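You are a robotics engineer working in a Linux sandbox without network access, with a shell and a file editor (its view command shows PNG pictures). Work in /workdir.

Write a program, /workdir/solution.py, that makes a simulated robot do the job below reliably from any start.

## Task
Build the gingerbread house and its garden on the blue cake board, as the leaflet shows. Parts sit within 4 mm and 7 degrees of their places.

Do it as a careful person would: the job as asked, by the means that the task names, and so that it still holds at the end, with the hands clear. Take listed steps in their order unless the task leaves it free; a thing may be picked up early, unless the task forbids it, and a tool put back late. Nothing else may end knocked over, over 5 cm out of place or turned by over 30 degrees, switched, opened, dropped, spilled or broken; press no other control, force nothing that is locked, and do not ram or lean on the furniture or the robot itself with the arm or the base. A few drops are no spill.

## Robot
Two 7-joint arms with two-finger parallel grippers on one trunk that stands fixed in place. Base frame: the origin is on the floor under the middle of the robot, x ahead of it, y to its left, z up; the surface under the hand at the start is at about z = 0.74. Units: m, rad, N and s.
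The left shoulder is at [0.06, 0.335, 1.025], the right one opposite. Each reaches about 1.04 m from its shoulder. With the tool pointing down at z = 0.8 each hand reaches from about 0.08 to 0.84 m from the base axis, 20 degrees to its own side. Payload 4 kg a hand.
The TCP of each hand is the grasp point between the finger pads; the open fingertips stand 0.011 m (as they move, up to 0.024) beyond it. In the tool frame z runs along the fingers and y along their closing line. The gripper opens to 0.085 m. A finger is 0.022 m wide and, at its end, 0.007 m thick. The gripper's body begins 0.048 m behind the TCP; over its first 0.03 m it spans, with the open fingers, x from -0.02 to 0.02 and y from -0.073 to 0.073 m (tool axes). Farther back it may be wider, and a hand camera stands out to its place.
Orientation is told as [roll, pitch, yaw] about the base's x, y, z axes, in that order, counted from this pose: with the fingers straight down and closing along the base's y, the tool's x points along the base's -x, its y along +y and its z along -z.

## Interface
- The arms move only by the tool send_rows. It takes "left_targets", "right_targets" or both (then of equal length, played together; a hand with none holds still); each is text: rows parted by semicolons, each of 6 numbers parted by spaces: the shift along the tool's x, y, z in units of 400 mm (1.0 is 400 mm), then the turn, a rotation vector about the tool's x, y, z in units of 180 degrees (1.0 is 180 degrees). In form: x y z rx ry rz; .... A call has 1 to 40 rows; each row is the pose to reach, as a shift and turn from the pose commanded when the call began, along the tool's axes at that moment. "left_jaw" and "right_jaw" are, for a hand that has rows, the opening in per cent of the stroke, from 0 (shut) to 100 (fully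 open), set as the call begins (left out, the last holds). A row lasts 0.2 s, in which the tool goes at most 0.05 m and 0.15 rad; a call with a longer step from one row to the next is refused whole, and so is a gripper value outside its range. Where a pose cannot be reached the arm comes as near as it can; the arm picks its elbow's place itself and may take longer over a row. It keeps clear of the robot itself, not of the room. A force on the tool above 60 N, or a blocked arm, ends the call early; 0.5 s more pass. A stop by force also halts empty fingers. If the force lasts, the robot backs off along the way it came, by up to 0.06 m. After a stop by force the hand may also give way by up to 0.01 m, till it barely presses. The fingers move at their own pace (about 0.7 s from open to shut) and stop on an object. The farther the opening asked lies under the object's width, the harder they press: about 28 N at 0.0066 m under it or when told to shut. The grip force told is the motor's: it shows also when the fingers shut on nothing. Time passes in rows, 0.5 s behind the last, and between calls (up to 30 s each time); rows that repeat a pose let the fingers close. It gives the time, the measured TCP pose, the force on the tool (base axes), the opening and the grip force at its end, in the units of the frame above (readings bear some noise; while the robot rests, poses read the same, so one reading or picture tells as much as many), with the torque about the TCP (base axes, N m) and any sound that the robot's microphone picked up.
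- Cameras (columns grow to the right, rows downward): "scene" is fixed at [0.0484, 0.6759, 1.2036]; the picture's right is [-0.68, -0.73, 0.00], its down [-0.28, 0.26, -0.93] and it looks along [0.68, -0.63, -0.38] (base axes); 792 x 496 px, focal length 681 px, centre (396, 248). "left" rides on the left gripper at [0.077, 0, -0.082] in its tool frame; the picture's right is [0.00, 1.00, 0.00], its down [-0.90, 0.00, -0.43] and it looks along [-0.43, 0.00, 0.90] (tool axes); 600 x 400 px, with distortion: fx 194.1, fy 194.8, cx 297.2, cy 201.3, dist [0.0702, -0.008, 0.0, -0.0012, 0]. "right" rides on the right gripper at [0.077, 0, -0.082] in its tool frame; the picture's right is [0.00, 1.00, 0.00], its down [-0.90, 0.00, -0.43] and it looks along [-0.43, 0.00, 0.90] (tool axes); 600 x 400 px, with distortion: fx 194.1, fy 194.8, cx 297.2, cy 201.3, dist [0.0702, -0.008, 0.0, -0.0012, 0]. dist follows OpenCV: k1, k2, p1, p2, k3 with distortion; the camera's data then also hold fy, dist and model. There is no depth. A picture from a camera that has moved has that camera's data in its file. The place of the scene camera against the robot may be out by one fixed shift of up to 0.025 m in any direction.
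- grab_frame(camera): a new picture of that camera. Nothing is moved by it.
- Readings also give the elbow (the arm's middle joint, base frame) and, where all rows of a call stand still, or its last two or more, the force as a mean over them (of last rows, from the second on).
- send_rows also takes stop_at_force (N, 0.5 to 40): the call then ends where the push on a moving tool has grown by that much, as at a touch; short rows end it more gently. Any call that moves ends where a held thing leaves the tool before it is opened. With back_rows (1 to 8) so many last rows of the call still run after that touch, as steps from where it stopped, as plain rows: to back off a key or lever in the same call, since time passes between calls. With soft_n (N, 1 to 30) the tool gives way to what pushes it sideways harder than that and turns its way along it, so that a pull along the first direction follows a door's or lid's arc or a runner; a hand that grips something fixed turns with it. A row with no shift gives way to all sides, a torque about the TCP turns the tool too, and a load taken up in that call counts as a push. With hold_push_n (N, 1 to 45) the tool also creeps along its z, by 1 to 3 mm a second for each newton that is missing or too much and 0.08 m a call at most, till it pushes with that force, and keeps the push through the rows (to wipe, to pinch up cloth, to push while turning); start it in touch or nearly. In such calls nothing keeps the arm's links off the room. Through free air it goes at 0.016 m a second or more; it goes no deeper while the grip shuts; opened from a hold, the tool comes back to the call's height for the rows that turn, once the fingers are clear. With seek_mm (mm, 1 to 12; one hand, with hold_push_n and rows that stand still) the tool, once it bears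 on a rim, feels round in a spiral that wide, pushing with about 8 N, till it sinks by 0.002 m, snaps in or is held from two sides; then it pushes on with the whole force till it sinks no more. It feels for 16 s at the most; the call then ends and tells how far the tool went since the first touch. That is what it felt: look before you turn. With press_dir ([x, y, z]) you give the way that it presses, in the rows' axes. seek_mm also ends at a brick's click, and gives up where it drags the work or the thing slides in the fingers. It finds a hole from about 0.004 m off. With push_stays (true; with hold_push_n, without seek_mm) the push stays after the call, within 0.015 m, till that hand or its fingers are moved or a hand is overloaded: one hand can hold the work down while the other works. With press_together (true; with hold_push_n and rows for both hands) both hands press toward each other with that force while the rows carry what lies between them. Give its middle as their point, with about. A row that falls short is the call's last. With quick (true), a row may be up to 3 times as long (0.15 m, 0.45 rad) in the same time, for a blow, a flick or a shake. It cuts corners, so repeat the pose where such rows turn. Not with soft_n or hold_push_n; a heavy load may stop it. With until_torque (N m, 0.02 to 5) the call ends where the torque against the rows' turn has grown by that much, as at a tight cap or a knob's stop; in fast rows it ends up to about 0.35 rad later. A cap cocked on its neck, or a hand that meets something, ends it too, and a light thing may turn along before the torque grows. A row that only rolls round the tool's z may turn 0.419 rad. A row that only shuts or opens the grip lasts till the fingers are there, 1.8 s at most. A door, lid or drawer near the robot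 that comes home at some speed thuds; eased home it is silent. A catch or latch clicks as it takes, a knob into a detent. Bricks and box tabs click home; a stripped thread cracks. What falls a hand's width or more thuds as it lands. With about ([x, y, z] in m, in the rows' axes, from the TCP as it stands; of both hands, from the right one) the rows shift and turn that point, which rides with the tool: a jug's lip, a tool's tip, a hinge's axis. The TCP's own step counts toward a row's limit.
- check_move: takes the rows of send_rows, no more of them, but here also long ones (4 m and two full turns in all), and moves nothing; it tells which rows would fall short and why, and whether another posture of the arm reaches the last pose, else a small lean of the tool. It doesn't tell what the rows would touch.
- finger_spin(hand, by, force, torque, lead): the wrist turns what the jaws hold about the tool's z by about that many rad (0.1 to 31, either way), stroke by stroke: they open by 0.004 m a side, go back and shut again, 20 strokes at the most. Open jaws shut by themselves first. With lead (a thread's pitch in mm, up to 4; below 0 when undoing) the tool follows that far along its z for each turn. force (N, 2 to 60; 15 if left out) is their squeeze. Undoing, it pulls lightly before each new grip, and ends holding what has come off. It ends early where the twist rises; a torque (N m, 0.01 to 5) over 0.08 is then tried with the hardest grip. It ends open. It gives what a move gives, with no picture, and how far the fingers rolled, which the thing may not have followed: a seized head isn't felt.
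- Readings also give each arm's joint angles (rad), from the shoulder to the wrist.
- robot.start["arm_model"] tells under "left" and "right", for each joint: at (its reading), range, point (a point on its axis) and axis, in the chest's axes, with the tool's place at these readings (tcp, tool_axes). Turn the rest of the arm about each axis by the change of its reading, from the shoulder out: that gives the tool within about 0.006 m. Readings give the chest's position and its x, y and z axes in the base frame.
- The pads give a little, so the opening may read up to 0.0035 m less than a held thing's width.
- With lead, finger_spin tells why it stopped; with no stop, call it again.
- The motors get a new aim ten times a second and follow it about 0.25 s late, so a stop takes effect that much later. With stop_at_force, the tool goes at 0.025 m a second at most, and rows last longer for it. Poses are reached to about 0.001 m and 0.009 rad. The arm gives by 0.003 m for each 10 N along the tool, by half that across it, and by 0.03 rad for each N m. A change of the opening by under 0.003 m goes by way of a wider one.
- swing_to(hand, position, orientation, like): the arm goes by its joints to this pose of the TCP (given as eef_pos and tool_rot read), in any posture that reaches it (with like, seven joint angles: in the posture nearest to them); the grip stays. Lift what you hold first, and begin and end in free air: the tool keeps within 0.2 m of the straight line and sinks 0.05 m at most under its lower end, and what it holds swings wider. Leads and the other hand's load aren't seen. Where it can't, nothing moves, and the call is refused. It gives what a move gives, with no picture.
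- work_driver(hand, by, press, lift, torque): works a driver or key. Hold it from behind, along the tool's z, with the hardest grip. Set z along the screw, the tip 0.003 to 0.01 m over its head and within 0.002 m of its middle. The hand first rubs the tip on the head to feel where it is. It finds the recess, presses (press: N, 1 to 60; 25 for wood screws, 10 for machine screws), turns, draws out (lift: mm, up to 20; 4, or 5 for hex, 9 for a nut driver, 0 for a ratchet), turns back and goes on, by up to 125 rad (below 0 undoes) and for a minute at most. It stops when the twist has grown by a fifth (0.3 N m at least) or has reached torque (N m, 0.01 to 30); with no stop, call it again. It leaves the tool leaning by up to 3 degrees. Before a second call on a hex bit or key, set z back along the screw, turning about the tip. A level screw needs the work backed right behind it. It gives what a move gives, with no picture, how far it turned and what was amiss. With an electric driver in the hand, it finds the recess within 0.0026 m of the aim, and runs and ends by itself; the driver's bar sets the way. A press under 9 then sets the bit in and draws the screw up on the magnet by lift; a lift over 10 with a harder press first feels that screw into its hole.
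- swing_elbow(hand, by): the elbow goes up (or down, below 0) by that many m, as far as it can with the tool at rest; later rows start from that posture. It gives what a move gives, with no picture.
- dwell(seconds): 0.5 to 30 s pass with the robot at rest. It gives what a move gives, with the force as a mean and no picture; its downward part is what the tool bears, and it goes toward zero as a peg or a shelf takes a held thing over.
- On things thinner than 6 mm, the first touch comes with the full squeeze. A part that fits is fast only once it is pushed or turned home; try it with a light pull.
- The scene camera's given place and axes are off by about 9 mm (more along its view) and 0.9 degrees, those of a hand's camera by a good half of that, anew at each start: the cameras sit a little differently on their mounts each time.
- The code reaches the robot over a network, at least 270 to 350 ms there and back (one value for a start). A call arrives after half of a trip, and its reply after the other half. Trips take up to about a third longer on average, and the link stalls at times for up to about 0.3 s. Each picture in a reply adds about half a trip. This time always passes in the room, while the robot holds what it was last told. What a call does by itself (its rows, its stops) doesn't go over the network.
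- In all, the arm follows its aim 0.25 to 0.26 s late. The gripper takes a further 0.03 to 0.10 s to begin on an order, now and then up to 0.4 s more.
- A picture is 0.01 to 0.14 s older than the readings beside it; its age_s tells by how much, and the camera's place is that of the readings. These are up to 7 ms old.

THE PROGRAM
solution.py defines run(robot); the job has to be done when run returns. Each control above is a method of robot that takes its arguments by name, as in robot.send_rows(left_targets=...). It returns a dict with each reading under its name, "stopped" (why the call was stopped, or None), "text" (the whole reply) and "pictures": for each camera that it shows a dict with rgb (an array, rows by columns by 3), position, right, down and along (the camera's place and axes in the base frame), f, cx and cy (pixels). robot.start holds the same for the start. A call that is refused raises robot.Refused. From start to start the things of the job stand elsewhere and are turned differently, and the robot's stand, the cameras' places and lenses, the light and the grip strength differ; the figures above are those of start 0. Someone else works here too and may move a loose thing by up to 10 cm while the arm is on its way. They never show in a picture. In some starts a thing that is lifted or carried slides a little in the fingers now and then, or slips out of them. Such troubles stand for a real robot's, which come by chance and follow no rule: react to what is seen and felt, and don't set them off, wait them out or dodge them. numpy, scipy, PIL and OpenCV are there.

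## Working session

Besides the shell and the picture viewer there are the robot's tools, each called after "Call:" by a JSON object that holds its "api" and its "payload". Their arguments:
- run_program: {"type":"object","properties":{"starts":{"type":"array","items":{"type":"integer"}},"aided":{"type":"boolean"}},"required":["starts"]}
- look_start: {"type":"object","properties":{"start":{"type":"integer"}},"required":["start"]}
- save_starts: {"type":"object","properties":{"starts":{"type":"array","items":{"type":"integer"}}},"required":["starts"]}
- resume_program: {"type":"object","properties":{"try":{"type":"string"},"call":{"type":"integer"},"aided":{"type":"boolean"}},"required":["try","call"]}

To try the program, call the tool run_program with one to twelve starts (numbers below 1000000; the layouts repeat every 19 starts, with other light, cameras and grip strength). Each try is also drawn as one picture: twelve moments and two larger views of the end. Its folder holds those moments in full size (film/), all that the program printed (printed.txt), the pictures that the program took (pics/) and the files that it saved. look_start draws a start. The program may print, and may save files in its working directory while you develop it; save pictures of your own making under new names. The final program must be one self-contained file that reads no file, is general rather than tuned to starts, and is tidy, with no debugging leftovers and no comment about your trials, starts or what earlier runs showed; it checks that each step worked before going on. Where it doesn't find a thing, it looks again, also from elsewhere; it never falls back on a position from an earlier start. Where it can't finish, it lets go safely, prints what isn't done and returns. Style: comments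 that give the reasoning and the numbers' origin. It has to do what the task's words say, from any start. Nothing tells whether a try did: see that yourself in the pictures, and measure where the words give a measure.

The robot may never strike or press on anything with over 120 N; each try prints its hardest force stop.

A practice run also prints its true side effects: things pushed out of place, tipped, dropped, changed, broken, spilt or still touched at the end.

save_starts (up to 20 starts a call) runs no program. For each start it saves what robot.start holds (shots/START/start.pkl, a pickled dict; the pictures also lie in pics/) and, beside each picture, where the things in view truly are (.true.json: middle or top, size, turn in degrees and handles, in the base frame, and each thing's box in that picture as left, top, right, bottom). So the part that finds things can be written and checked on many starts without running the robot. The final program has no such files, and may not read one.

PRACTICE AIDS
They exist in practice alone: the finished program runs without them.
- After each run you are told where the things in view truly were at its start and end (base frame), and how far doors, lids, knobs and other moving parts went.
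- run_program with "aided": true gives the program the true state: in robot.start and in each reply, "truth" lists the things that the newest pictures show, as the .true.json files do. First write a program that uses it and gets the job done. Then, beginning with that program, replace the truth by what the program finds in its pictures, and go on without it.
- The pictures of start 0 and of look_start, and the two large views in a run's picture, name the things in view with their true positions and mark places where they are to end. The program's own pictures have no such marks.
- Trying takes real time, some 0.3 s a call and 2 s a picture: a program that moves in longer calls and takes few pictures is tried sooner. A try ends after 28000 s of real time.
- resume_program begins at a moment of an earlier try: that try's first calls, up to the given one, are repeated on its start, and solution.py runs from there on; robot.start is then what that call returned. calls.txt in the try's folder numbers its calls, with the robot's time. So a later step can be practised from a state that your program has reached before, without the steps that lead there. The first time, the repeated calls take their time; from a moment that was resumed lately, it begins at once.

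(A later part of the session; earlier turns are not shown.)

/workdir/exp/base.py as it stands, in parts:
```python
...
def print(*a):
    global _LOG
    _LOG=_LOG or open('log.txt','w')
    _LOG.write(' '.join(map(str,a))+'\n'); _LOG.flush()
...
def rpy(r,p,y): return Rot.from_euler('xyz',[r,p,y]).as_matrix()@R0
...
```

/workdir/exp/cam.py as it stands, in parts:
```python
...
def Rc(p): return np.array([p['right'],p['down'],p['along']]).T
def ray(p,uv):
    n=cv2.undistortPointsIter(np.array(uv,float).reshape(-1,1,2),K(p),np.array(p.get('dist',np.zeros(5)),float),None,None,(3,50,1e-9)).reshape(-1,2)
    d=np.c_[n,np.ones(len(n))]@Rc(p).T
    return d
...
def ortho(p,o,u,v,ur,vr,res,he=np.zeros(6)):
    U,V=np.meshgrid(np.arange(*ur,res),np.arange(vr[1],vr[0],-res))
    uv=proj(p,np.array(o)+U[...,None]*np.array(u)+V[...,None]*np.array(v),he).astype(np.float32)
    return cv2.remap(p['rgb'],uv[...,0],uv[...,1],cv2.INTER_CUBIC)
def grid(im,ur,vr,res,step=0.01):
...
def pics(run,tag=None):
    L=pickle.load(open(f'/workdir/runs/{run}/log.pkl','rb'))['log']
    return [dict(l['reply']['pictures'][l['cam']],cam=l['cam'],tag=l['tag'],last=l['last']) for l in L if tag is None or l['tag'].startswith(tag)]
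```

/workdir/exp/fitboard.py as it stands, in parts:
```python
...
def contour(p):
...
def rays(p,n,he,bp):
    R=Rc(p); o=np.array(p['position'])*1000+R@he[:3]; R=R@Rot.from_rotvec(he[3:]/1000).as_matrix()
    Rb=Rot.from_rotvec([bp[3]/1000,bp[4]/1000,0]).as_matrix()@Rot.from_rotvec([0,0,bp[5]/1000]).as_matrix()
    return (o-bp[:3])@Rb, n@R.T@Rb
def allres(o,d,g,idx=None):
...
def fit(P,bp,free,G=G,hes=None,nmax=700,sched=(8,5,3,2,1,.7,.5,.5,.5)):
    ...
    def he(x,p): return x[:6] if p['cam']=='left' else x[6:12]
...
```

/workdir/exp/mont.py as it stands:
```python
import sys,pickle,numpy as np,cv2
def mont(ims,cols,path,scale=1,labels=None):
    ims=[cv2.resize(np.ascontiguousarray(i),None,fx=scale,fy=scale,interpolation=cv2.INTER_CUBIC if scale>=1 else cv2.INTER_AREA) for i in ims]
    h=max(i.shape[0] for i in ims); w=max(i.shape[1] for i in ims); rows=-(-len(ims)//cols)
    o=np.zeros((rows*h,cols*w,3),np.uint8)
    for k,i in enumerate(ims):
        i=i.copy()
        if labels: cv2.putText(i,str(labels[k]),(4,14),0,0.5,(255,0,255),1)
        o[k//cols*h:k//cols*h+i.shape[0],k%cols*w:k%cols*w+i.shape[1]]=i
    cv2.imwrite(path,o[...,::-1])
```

View /workdir/tmp/a.png

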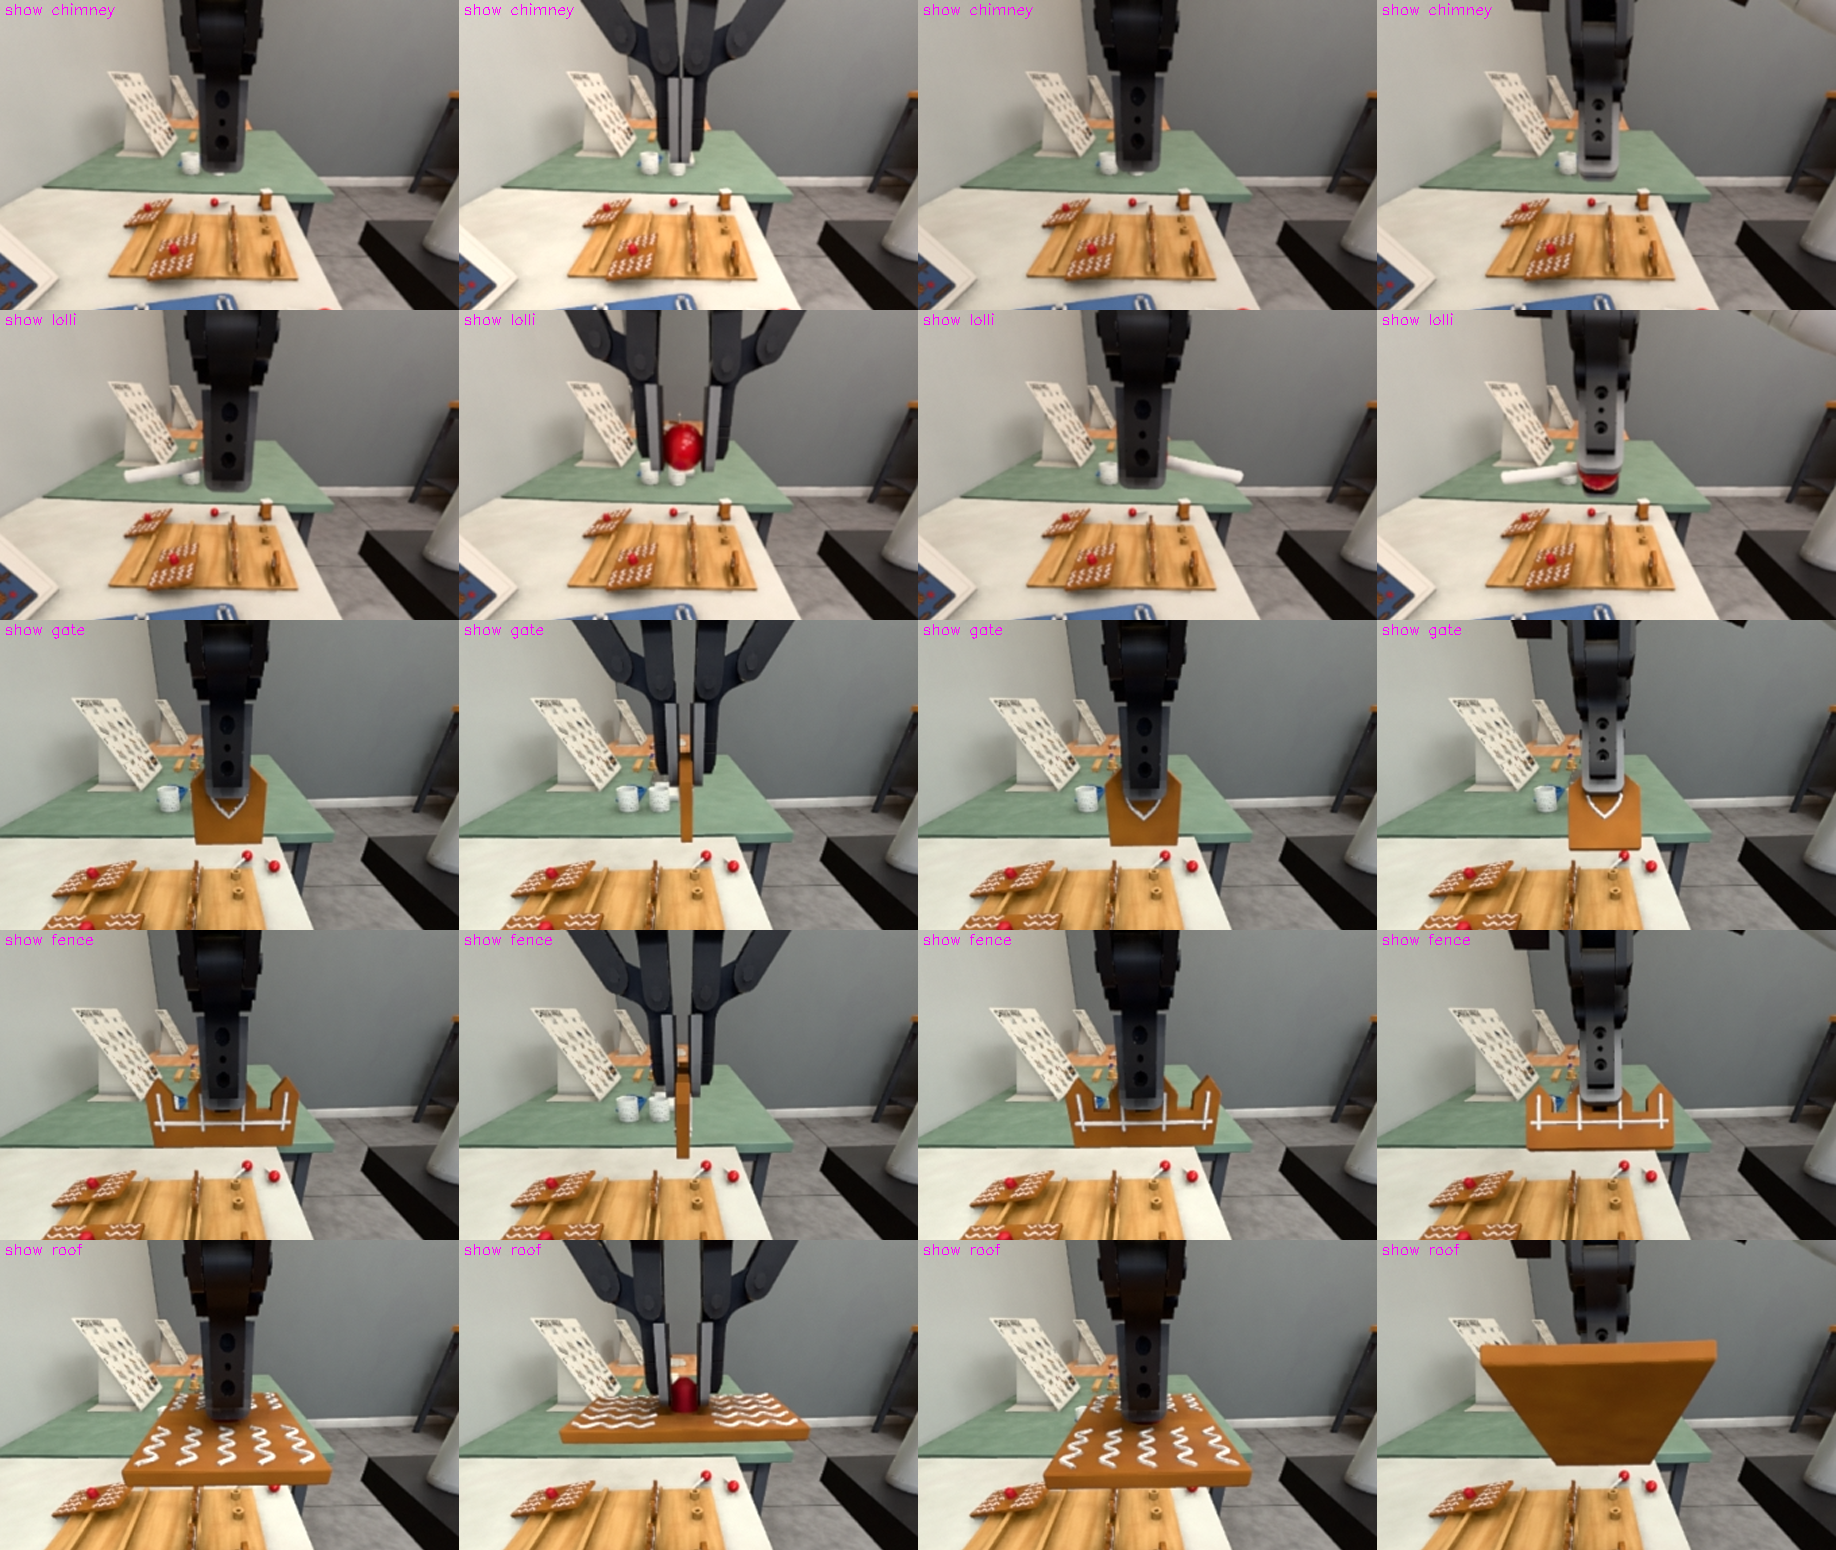

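```bash
cd /workdir/exp; grep -v "^\[{" ../runs/006_start4/log.txt | grep -A8 "pre chimney" | cut -c1-260| sed 's/pics.*real//; s/q \[[^]]*\]//'; grep -h "grip " -B1 ../runs/006_start*/log.txt | grep -o "w 0.*\|grip.*"; cat > o2.py <<'EOF'
from fitboard import *
from mont import mont
from base import rpy
x4,g=pickle.load(open('/workdir/tmp/b4b.pkl','rb'))
x13,_=fit(pics('006_start13','board'),[572,89,752,0,0,-17],[],G=g,sched=(10,8,6,5,4,3,3,2,2,1,1,.7,.5,.4,.3))
x4,_=fit(pics('006_start4','board')+pics('004_start4','board'),x4[12:18],[],G=g,hes=x4[:12],sched=(1,1,.7,.5,.4,.3))
pickle.dump({4:x4,13:x13},open('/workdir/tmp/he.pkl','wb'))
P=pics('006_start13','show'); ims=[]
def o(p,he,off,z0,ur,vr,res=.00016):
    t=np.array(p['last']['right_eef_pos']); R=rpy(*p['last']['right_tool_rot'])
    u=R[:,0] if abs(R[0,0])>.5 else R[:,1]; n=np.cross(u,R[:,2]); n=n*np.sign(n[1])
    return grid(ortho(p,t+n*off+R[:,2]*z0,u,-R[:,2],ur,vr,res,he/1000),ur,vr,res)
ur=(-.045,.045); vr=(-.005,.055)
ims=[o(P[0],x13[:6],.0035,.053,ur,vr),o(P[4],x13[:6],.0035,.048,ur,vr),o(P[9],x13[:6],0,.036,ur,vr)]
Q=pics('006_start4','show'); ims+=[o(Q[4],x4[:6],0,.03,(-.07,.02),vr)]
Q=pics('006_start4','pre chim')+pics('004_start4','tray')
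a=np.radians(-74); u=np.array([np.cos(a),np.sin(a),0]); n=np.array([-u[1],u[0],0])
ims+=[cv2.resize(Q[0]['rgb'][110:260,190:410],None,fx=2.5,fy=2.5,interpolation=2)]
p=pickle.load(open('/workdir/shots/16/start.pkl','rb'))['pictures']['scene']['rgb']
ims+=[cv2.resize(p[295:357,455:545],None,fx=6,fy=6,interpolation=2)]
Q=pics('006_start4','rack'); a=np.radians(-103); u=np.array([np.cos(a),np.sin(a),0]); n=np.array([-u[1],u[0],0])
def r(p,c,ur,vr,res=.00016): return grid(ortho(p,np.r_[c,.748]-n*.0035,u,[0,0,1],ur,vr,res,x4[:6]/1000),ur,vr,res)
ims+=[r(Q[0],[.416,.302],(-.02,.07),(0,.06)),r(Q[1],[.511,.419],ur,(.01,.07)),r(Q[3],[.574,.404],ur,(.04,.1)),r(Q[2],[.543,.272],ur,(.04,.1)),r(Q[2],[.543,.272],(-.02,.07),(.01,.07))]
Q=pics('006_start13','pre roof'); a=np.radians(-88); u=np.array([np.cos(a),np.sin(a),0]); n=np.array([-u[1],u[0],0])
ims+=[grid(ortho(Q[0],[.678,-.125,.765],n,u,(-.07,.07),(-.045,.045),.00025,x13[6:12]/1000),(-.07,.07),(-.045,.045),.00025)]
mont(ims,3,'/workdir/tmp/a.png')
EOF
python3 o2.py
```

```text
snap 12 right pre chimney real 1.8
go right [ 0.394 -0.531  0.778] err [ 0.9 -0.8 -0.4] 0.0051 stop None  1.7  F [0.7, -1.5, -0.1] w 0.0388
go right [ 0.394 -0.531  0.778] err [ 0.9 -1.1 -0.5] 0.0023 stop None  2.3  F [0.4, 0.0, 0.3] w 0.0252
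snap 13 right grip chimney real 2.2
go right [ 0.394 -0.531  0.808] err [ 1.  -0.3 -0.2] 0.0023 stop None  2.7  F [0.2, 0.6, 0.2] w 0.0252
go right [ 0.394 -0.531  0.95 ] err [0.8 0.7 1.7] 0.0051 stop stopped in row 4 (right hand): the held thing left the tool; the commanded pose is now the measured one  2.0  F [-0.5, -0.6, -0.1
snap 14 right held chimney real 1.7
go right [ 0.5  -0.02  0.99] err [-0.2 -1.  -0.8] 0.005 stop None  3.0  F [-0.6, 0.4, -0.1] w 0.0001
snap 15 left show chimney real 2.6
w 0.0066
grip gate real 2.1
w 0.0072
grip fence real 1.8
w 0.0163
grip roof real 1.8
w 0.0252
grip chimney real 2.2
w 0.0229
grip lolli real 2.0
inl 0.97 med per view [0.1, 0.16, 0.16, 0.21, 0.16, 0.14, 0.2, 0.18]
he [ -0.42   2.62 -10.75  -0.79  -0.95   3.63  -0.43  -1.61  -4.65  -3.3
   4.68  -1.66] board [ 5.7185e+02  8.8850e+01  7.5219e+02 -2.3600e+00  7.0000e-02] -1.04
inl 0.94 med per view [0.4, 0.26, 0.18, 0.26, 0.23, 0.19, 0.19, 0.15, 0.16, 0.12, 0.12, 0.19, 0.32, 0.21, 0.17, 0.16, 0.24]
he [  0.82   3.3  -10.46  -1.69  11.61 -17.49  -2.06   3.11   3.29 -11.35
   4.32  -4.5 ] board [ 5.4888e+02 -1.0710e+01  7.5255e+02  8.3000e-01 -1.4000e-01] -77.32
```

View /workdir/tmp/a.png

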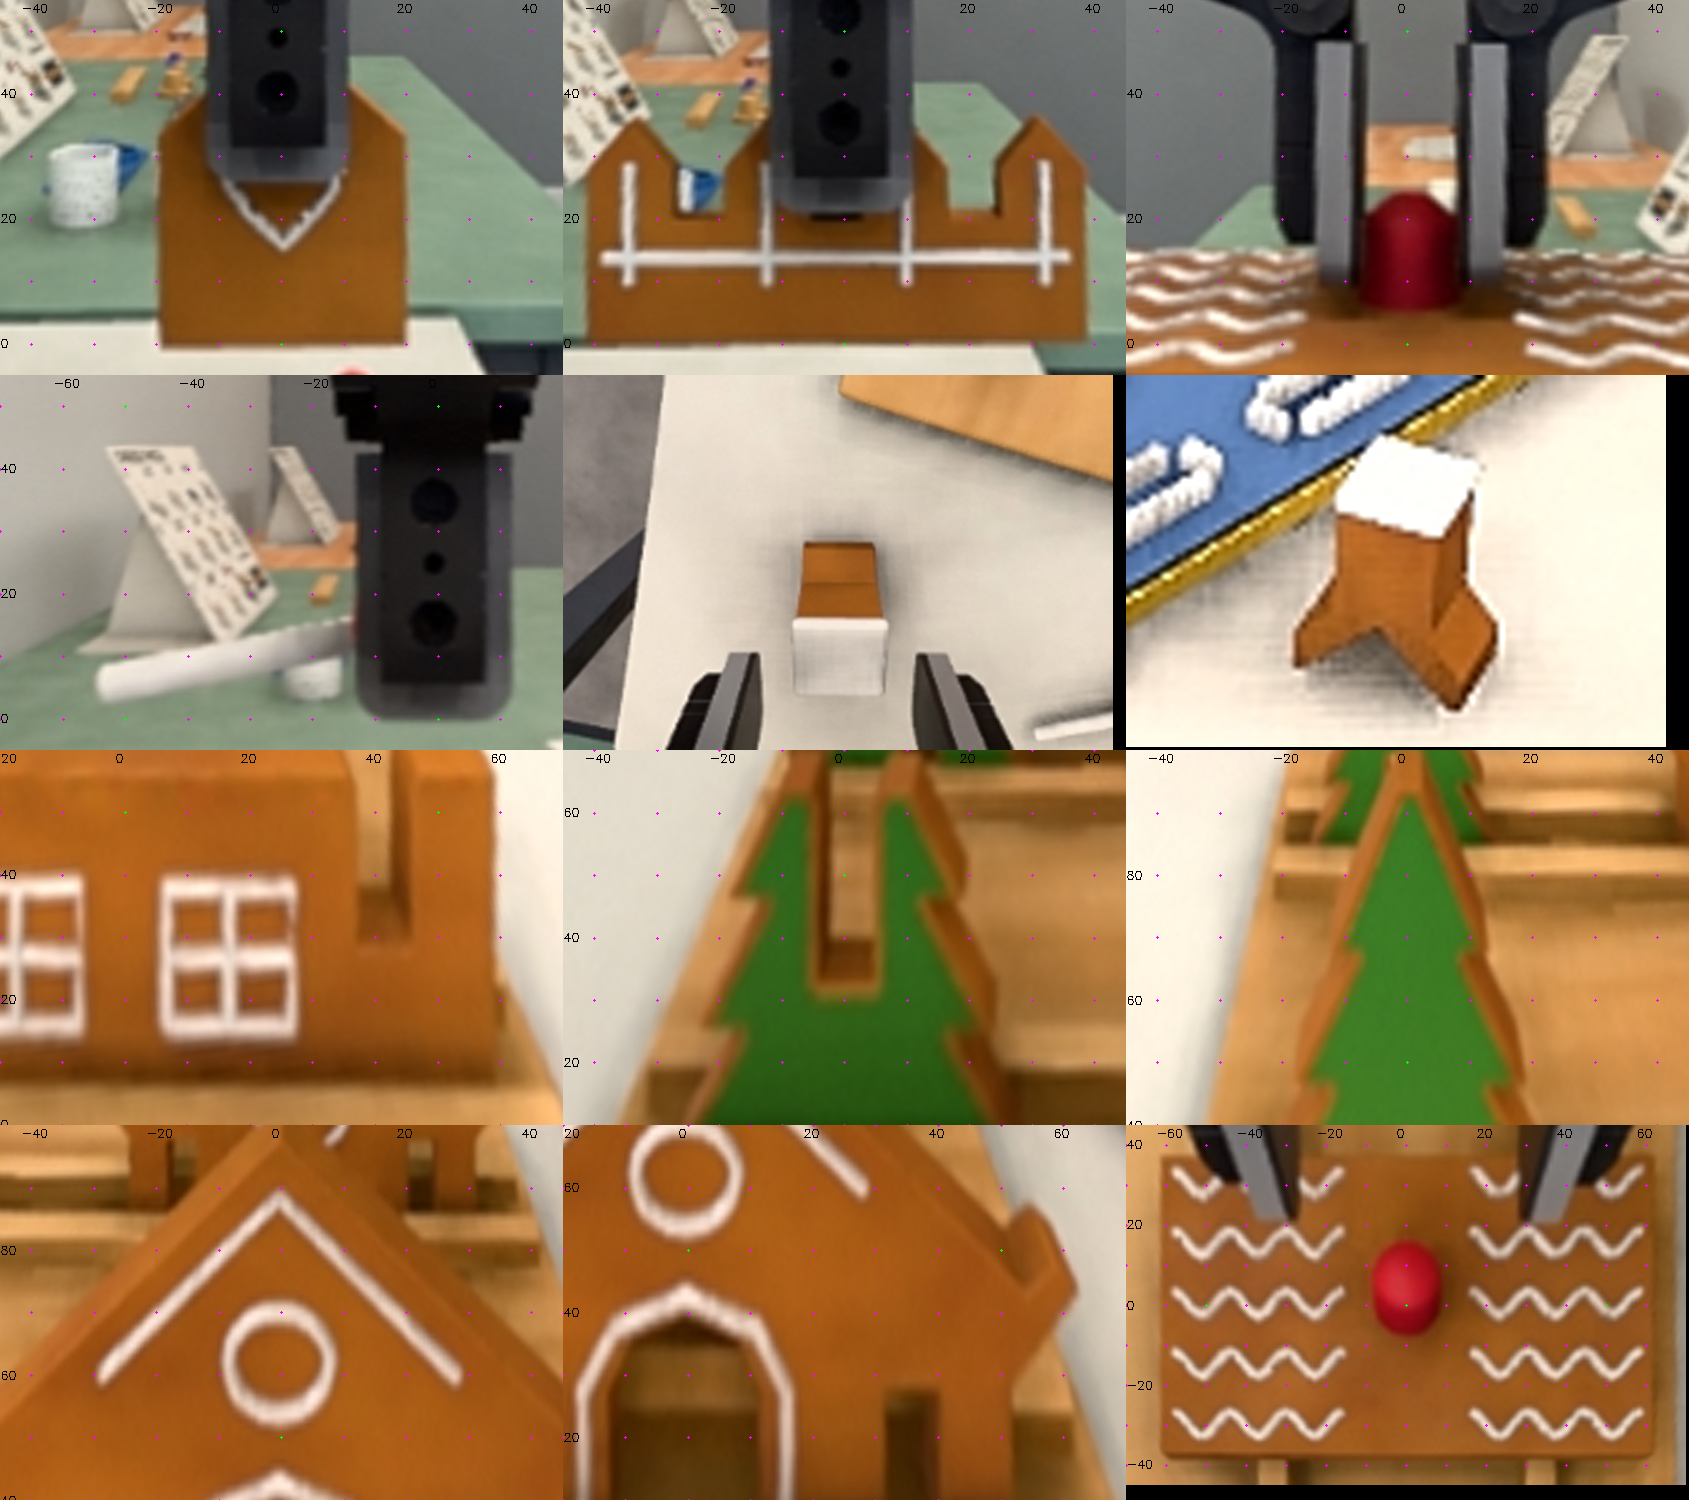

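```bash
cd /workdir/exp; cat > kin.py <<'EOF'
import numpy as np
from scipy.spatial.transform import Rotation as Rot
def fk(m,q):
    R=np.eye(3); t=np.zeros(3); A=[];Pn=[]
    for a,p,q0,qi in zip(np.array(m['axis']),np.array(m['point']),m['at'],q):
        A.append(R@a); Pn.append(R@p+t)
        Q=Rot.from_rotvec(a/np.linalg.norm(a)*(qi-q0)).as_matrix(); t=t+R@(p-Q@p); R=R@Q
    return R@np.array(m['tcp'])+t+[0,0,1.0248],R@np.array(m['tool_axes']).T,np.array(A),np.array(Pn)+[0,0,1.0248]
EOF
cat > fb5.py <<'EOF'
from fitboard import *
from kin import fk
from base import rpy
x0,g=pickle.load(open('/workdir/tmp/b4b.pkl','rb'))
st=pickle.load(open('/workdir/runs/004_start4/log.pkl','rb'))['start']
P=pics('003_start4','board')+pics('004_start4','board')+pics('006_start4','board')
for p in P[::3]:
    h=p['cam']; l=p['last']; t,R,A,Pn=fk(st['arm_model'][h],l[h+'_joint angles']); Rm=rpy(*l[h+'_tool_rot'])
    print(h,((t-l[h+'_eef_pos'])*1e3).round(1),(Rot.from_matrix(R@Rm.T).as_rotvec()*1e3).round(1),'cam in tool',((np.array(p['position'])-l[h+'_eef_pos'])@Rm*1e3).round(1),(Rot.from_matrix(Rm.T@Rc(p)).as_rotvec()*1e3).round(1))
rs=np.random.default_rng(0); C=[]
for p in P:
    c=contour(p); C.append(c[rs.permutation(len(c))[:600]]); p['fk']=fk(st['arm_model'][p['cam']],p['last'][p['cam']+'_joint angles'])
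def model(x,p,c):
    k=int(p['cam']=='right'); he=x[6*k:6*k+6]; it=x[18+4*k:22+4*k]; dq=x[26+7*k:33+7*k]/1000
    q=dict(p); q['f']=p['f']+it[0]; q['fy']=p['fy']+it[0]; q['cx']=p['cx']+it[1]; q['cy']=p['cy']+it[2]; q['dist']=p['dist']+np.array([it[3]/100,0,0,0,0])
    n=ray(q,c)@Rc(p); n/=np.linalg.norm(n,axis=1)[:,None]
    _,_,A,Pn=p['fk']; q['position']=p['position']+dq@np.cross(A,p['position']-Pn); Q=Rot.from_rotvec(dq@A).as_matrix()
    for a in ('right','down','along'): q[a]=Q@p[a]
    return rays(q,n,he,x[12:18])
for name,free in (('he',range(18)),('he+lens',range(26)),('he+joints',[*range(18),*range(26,40)]),('all',range(40))):
    x=np.r_[x0[:18],np.zeros(22)]; free=list(free)
    for sc in (1,.5,.3,.3):
        I=[allres(*model(x,p,c),g) for p,c in zip(P,C)]
        f=lambda x: np.concatenate([allres(*model(x,p,c),g,i)[0] for p,c,(_,i) in zip(P,C,I)])
        r=f(x); J=np.array([(f(x+.01*np.eye(40)[j])-r)/.01 for j in free]).T; w=1/(1+(r/sc)**2)*(abs(r)<4*sc)
        lam=np.array([.01 if j<26 else 1 for j in free]); x[free]-=np.linalg.solve(J.T@(J*w[:,None])+np.diag(lam),J.T@(w*r)+lam*x[free]*(np.array(free)>=18))
    print(name,np.median(abs(r)).round(3),np.mean(np.minimum(abs(r),1)).round(3),'\n he',x[:12].round(1),'b',x[12:17].round(1),'\n lens',x[18:26].round(2),'dq',x[26:].round(1))
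EOF
python3 fb5.py
```

```text
left [ 0.7 -0.3  0.2] [-0.1 -1.   1.7] cam in tool [ 76.8   0.3 -81.3] [-348.2 -348.8 1541. ]
left [0.9 0.6 0.5] [ 0.1 -0.2  2.4] cam in tool [ 76.6   0.2 -81.6] [-347.4 -348.6 1541.5]
left [-0.8 -0.3 -0.3] [ 0.5 -0.2 -0.6] cam in tool [ 76.5   0.2 -81.2] [-347.2 -350.  1541. ]
left [ 0.1 -0.2 -0.4] [0.4 0.7 1.7] cam in tool [ 76.2  -0.6 -80.3] [-350.6 -347.8 1541. ]
left [-0.   0.5 -0. ] [ 1.1  1.3 -0.8] cam in tool [ 76.5  -0.7 -81. ] [-350.7 -347.5 1542.8]
left [ 0.1  0.1 -0.2] [ 0.6 -0.4 -0.6] cam in tool [ 76.8  -0.5 -81.4] [-348.8 -347.9 1542.2]
right [-0.3  0.1  0.5] [-0.8  0.4 -0. ] cam in tool [ 77.    0.3 -82.9] [-347.9 -347.7 1541.9]
left [-0.2 -0.5 -0.2] [ 0.9  0.1 -2.4] cam in tool [ 77.    0.4 -81. ] [-349.2 -349.4 1542.5]
left [-0.1  0.1  0.2] [-0.5  1.4  0.6] cam in tool [ 76.6   0.4 -81.3] [-347.6 -349.7 1541. ]
left [-0.6  0.1 -0.7] [0.7 1.2 0.1] cam in tool [ 77.1   0.1 -80.7] [-349.5 -349.  1538.5]
right [ 0.5 -1.  -0.1] [-0.6  0.1 -1.4] cam in tool [ 77.1   0.4 -82.5] [-350.3 -347.8 1540.6]
he 0.176 0.254 
 he [  1.8   2.8 -10.   -2.7   9.  -17.9  -1.5   2.8   3.9 -12.4   2.1  -4.8] b [ 5.49e+02 -1.03e+01  7.52e+02 -1.00e+00 -1.00e-01] 
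 lens [0. 0. 0. 0. 0. 0. 0. 0.] dq [0. 0. 0. 0. 0. 0. 0. 0. 0. 0. 0. 0. 0. 0.]
he+lens 0.168 0.24 
 he [  1.5   2.5  -9.7  -1.9   8.5 -17.8  -1.3   2.5   2.2 -16.8   2.   -5.3] b [ 5.490e+02 -1.030e+01  7.518e+02 -9.000e-01 -2.000e-01] 
 lens [-0.18 -0.45 -0.39 -0.01  2.55  0.18  0.67 -0.17] dq [0. 0. 0. 0. 0. 0. 0. 0. 0. 0. 0. 0. 0. 0.]
he+joints 0.149 0.204 
 he [  1.7   2.5  -9.7  -3.1   9.2 -18.1  -1.9   3.4   3.1 -10.7   2.6  -3.2] b [ 5.486e+02 -1.090e+01  7.516e+02 -1.000e-01  9.000e-01] 
 lens [0. 0. 0. 0. 0. 0. 0. 0.] dq [ 1.9  0.1  0.3 -0.1  0.6  0.1  0.   0.   2.2  0.4 -0.6 -0.1 -0.4  0.1]
all 0.143 0.197 
 he [  1.6   2.4  -9.3  -2.    8.7 -18.   -2.    2.9   2.3 -12.3   2.1  -3.1] b [ 5.485e+02 -1.110e+01  7.516e+02 -4.000e-01  2.000e-01] 
 lens [-0.21 -0.34 -0.41 -0.04  1.33 -0.28  0.04  0.1 ] dq [ 2.1 -0.1  0.1 -0.1  0.5 -0.   0.  -0.1  1.5  0.3 -0.4 -0.3  0.   0. ]
```

```bash
cd /workdir/exp; cat > t1.py <<'EOF'
from cam import *
from base import rpy
Rtc=Rot.from_rotvec(np.array([-348.6,-348.6,1541.3])/1000).as_matrix()
for run in ('003_start4','004_start4','006_start4','006_start13','005_start1'):
  for h in ('left','right'):
    P=[p for p in pics(run) if p['cam']==h]
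    if len(P)<4: continue
    A=[];y=[];E=[]
    for p in P:
        R=Rc(p)@Rtc.T; d=(np.array(p['position'])-p['last'][h+'_eef_pos'])*1e3
        A.append(np.c_[R,np.eye(3)]); y.append(d)
    A=np.vstack(A); y=np.concatenate(y); s=np.linalg.lstsq(A[:,:3],y,rcond=None)[0]; r1=(y-A[:,:3]@s).reshape(-1,3)
    s2=np.linalg.solve(A.T@A+np.diag([0,0,0,.1,.1,.1]),A.T@y); r2=(y-A@s2).reshape(-1,3)
    print(run,h,len(P),s.round(2),r1.std(0).round(2),s2.round(2),r2.std(0).round(2))
    if run=='003_start4': print(r1.round(1).tolist())
EOF
python3 t1.py
```

```text
003_start4 left 19 [ 7.673e+01 -4.000e-02 -8.112e+01] [0.23 0.21 0.28] [ 7.688e+01 -4.000e-02 -8.144e+01  2.000e-01  3.600e-01 -3.100e-01] [0.18 0.2  0.28]
[[-0.1, 0.3, 0.2], [-0.0, 0.3, -0.3], [-0.2, 0.4, 0.0], [-0.1, 0.8, -0.1], [0.1, 0.4, 0.4], [0.5, 0.3, 0.4], [0.0, 0.2, 0.4], [-0.1, 0.4, -0.1], [-0.1, -0.0, -0.0], [0.1, 0.2, 0.1], [0.2, 0.1, -0.1], [-0.1, -0.0, 0.0], [0.4, 0.6, -0.8], [0.5, 0.1, 0.2], [0.5, 0.2, -0.4], [0.2, 0.6, -0.0], [0.2, 0.4, 0.1], [0.5, 0.3, -0.2], [0.1, 0.5, 0.2]]
004_start4 left 30 [ 76.73   0.16 -81.01] [0.28 0.26 0.34] [ 76.86   0.24 -81.79   0.4    0.26  -0.74] [0.17 0.24 0.29]
004_start4 right 21 [ 7.718e+01 -7.000e-02 -8.225e+01] [0.25 0.33 0.24] [ 76.65   0.14 -81.45  -0.11  -0.46   0.97] [0.14 0.22 0.21]
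006_start4 left 22 [ 7.659e+01 -7.000e-02 -8.143e+01] [0.21 0.15 0.23] [ 7.684e+01 -1.200e-01 -8.135e+01  6.000e-02  4.000e-01 -3.900e-01] [0.13 0.16 0.15]
006_start4 right 10 [ 76.51  -0.16 -82.52] [0.34 0.24 0.28] [ 7.680e+01  2.000e-02 -8.153e+01  1.000e-02 -4.300e-01  1.010e+00] [0.22 0.18 0.28]
006_start13 left 16 [ 76.51  -0.17 -81.23] [0.2 0.1 0.2] [ 7.674e+01 -2.000e-02 -8.131e+01  2.000e-01  4.000e-02 -3.000e-01] [0.13 0.11 0.19]
006_start13 right 13 [ 76.8   -0.46 -82.1 ] [0.4  0.39 0.48] [ 77.12  -0.42 -81.43   0.    -0.37   0.68] [0.41 0.32 0.48]
005_start1 left 4 [ 7.753e+01 -7.000e-02 -8.057e+01] [0.2  0.17 0.29] [ 77.6   -0.21 -79.91  -0.36   0.19   0.64] [0.14 0.07 0.26]
005_start1 right 4 [ 7.705e+01  4.000e-02 -8.182e+01] [0.46 0.3  0.29] [ 7.728e+01 -1.000e-02 -8.056e+01  2.000e-01  1.000e-02  1.360e+00] [0.19 0.32 0.26]
```

```bash
cd /workdir/exp
cat > o3.py <<'EOF'
from cam import *
from mont import mont
from base import rpy
x4=pickle.load(open('/workdir/tmp/he.pkl','rb'))[4]
P=pics('006_start4','gripper'); ims=[]
for p in P:
    t=np.array(p['last']['right_eef_pos']); R=rpy(*p['last']['right_tool_rot'])
    u=R[:,0] if abs(R[0,0])>.5 else R[:,1]
    ur=(-.11,.11); vr=(-.03,.2); ims.append(grid(ortho(p,t,u,-R[:,2],ur,vr,.00045,x4[:6]/1000),ur,vr,.00045))
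p=pickle.load(open('/workdir/shots/14/start.pkl','rb')); s=p['pictures']['scene']; R=rpy(*p['left_tool_rot'])
vr=(-.03,.3); ur=(-.15,.15); ims[5]=grid(ortho(s,p['left_eef_pos'],R[:,0],-R[:,2],ur,vr,.00065),ur,vr,.00065)
mont(ims,3,'/workdir/tmp/a.png')
EOF
python3 o3.py
```

```text
(no output)
```

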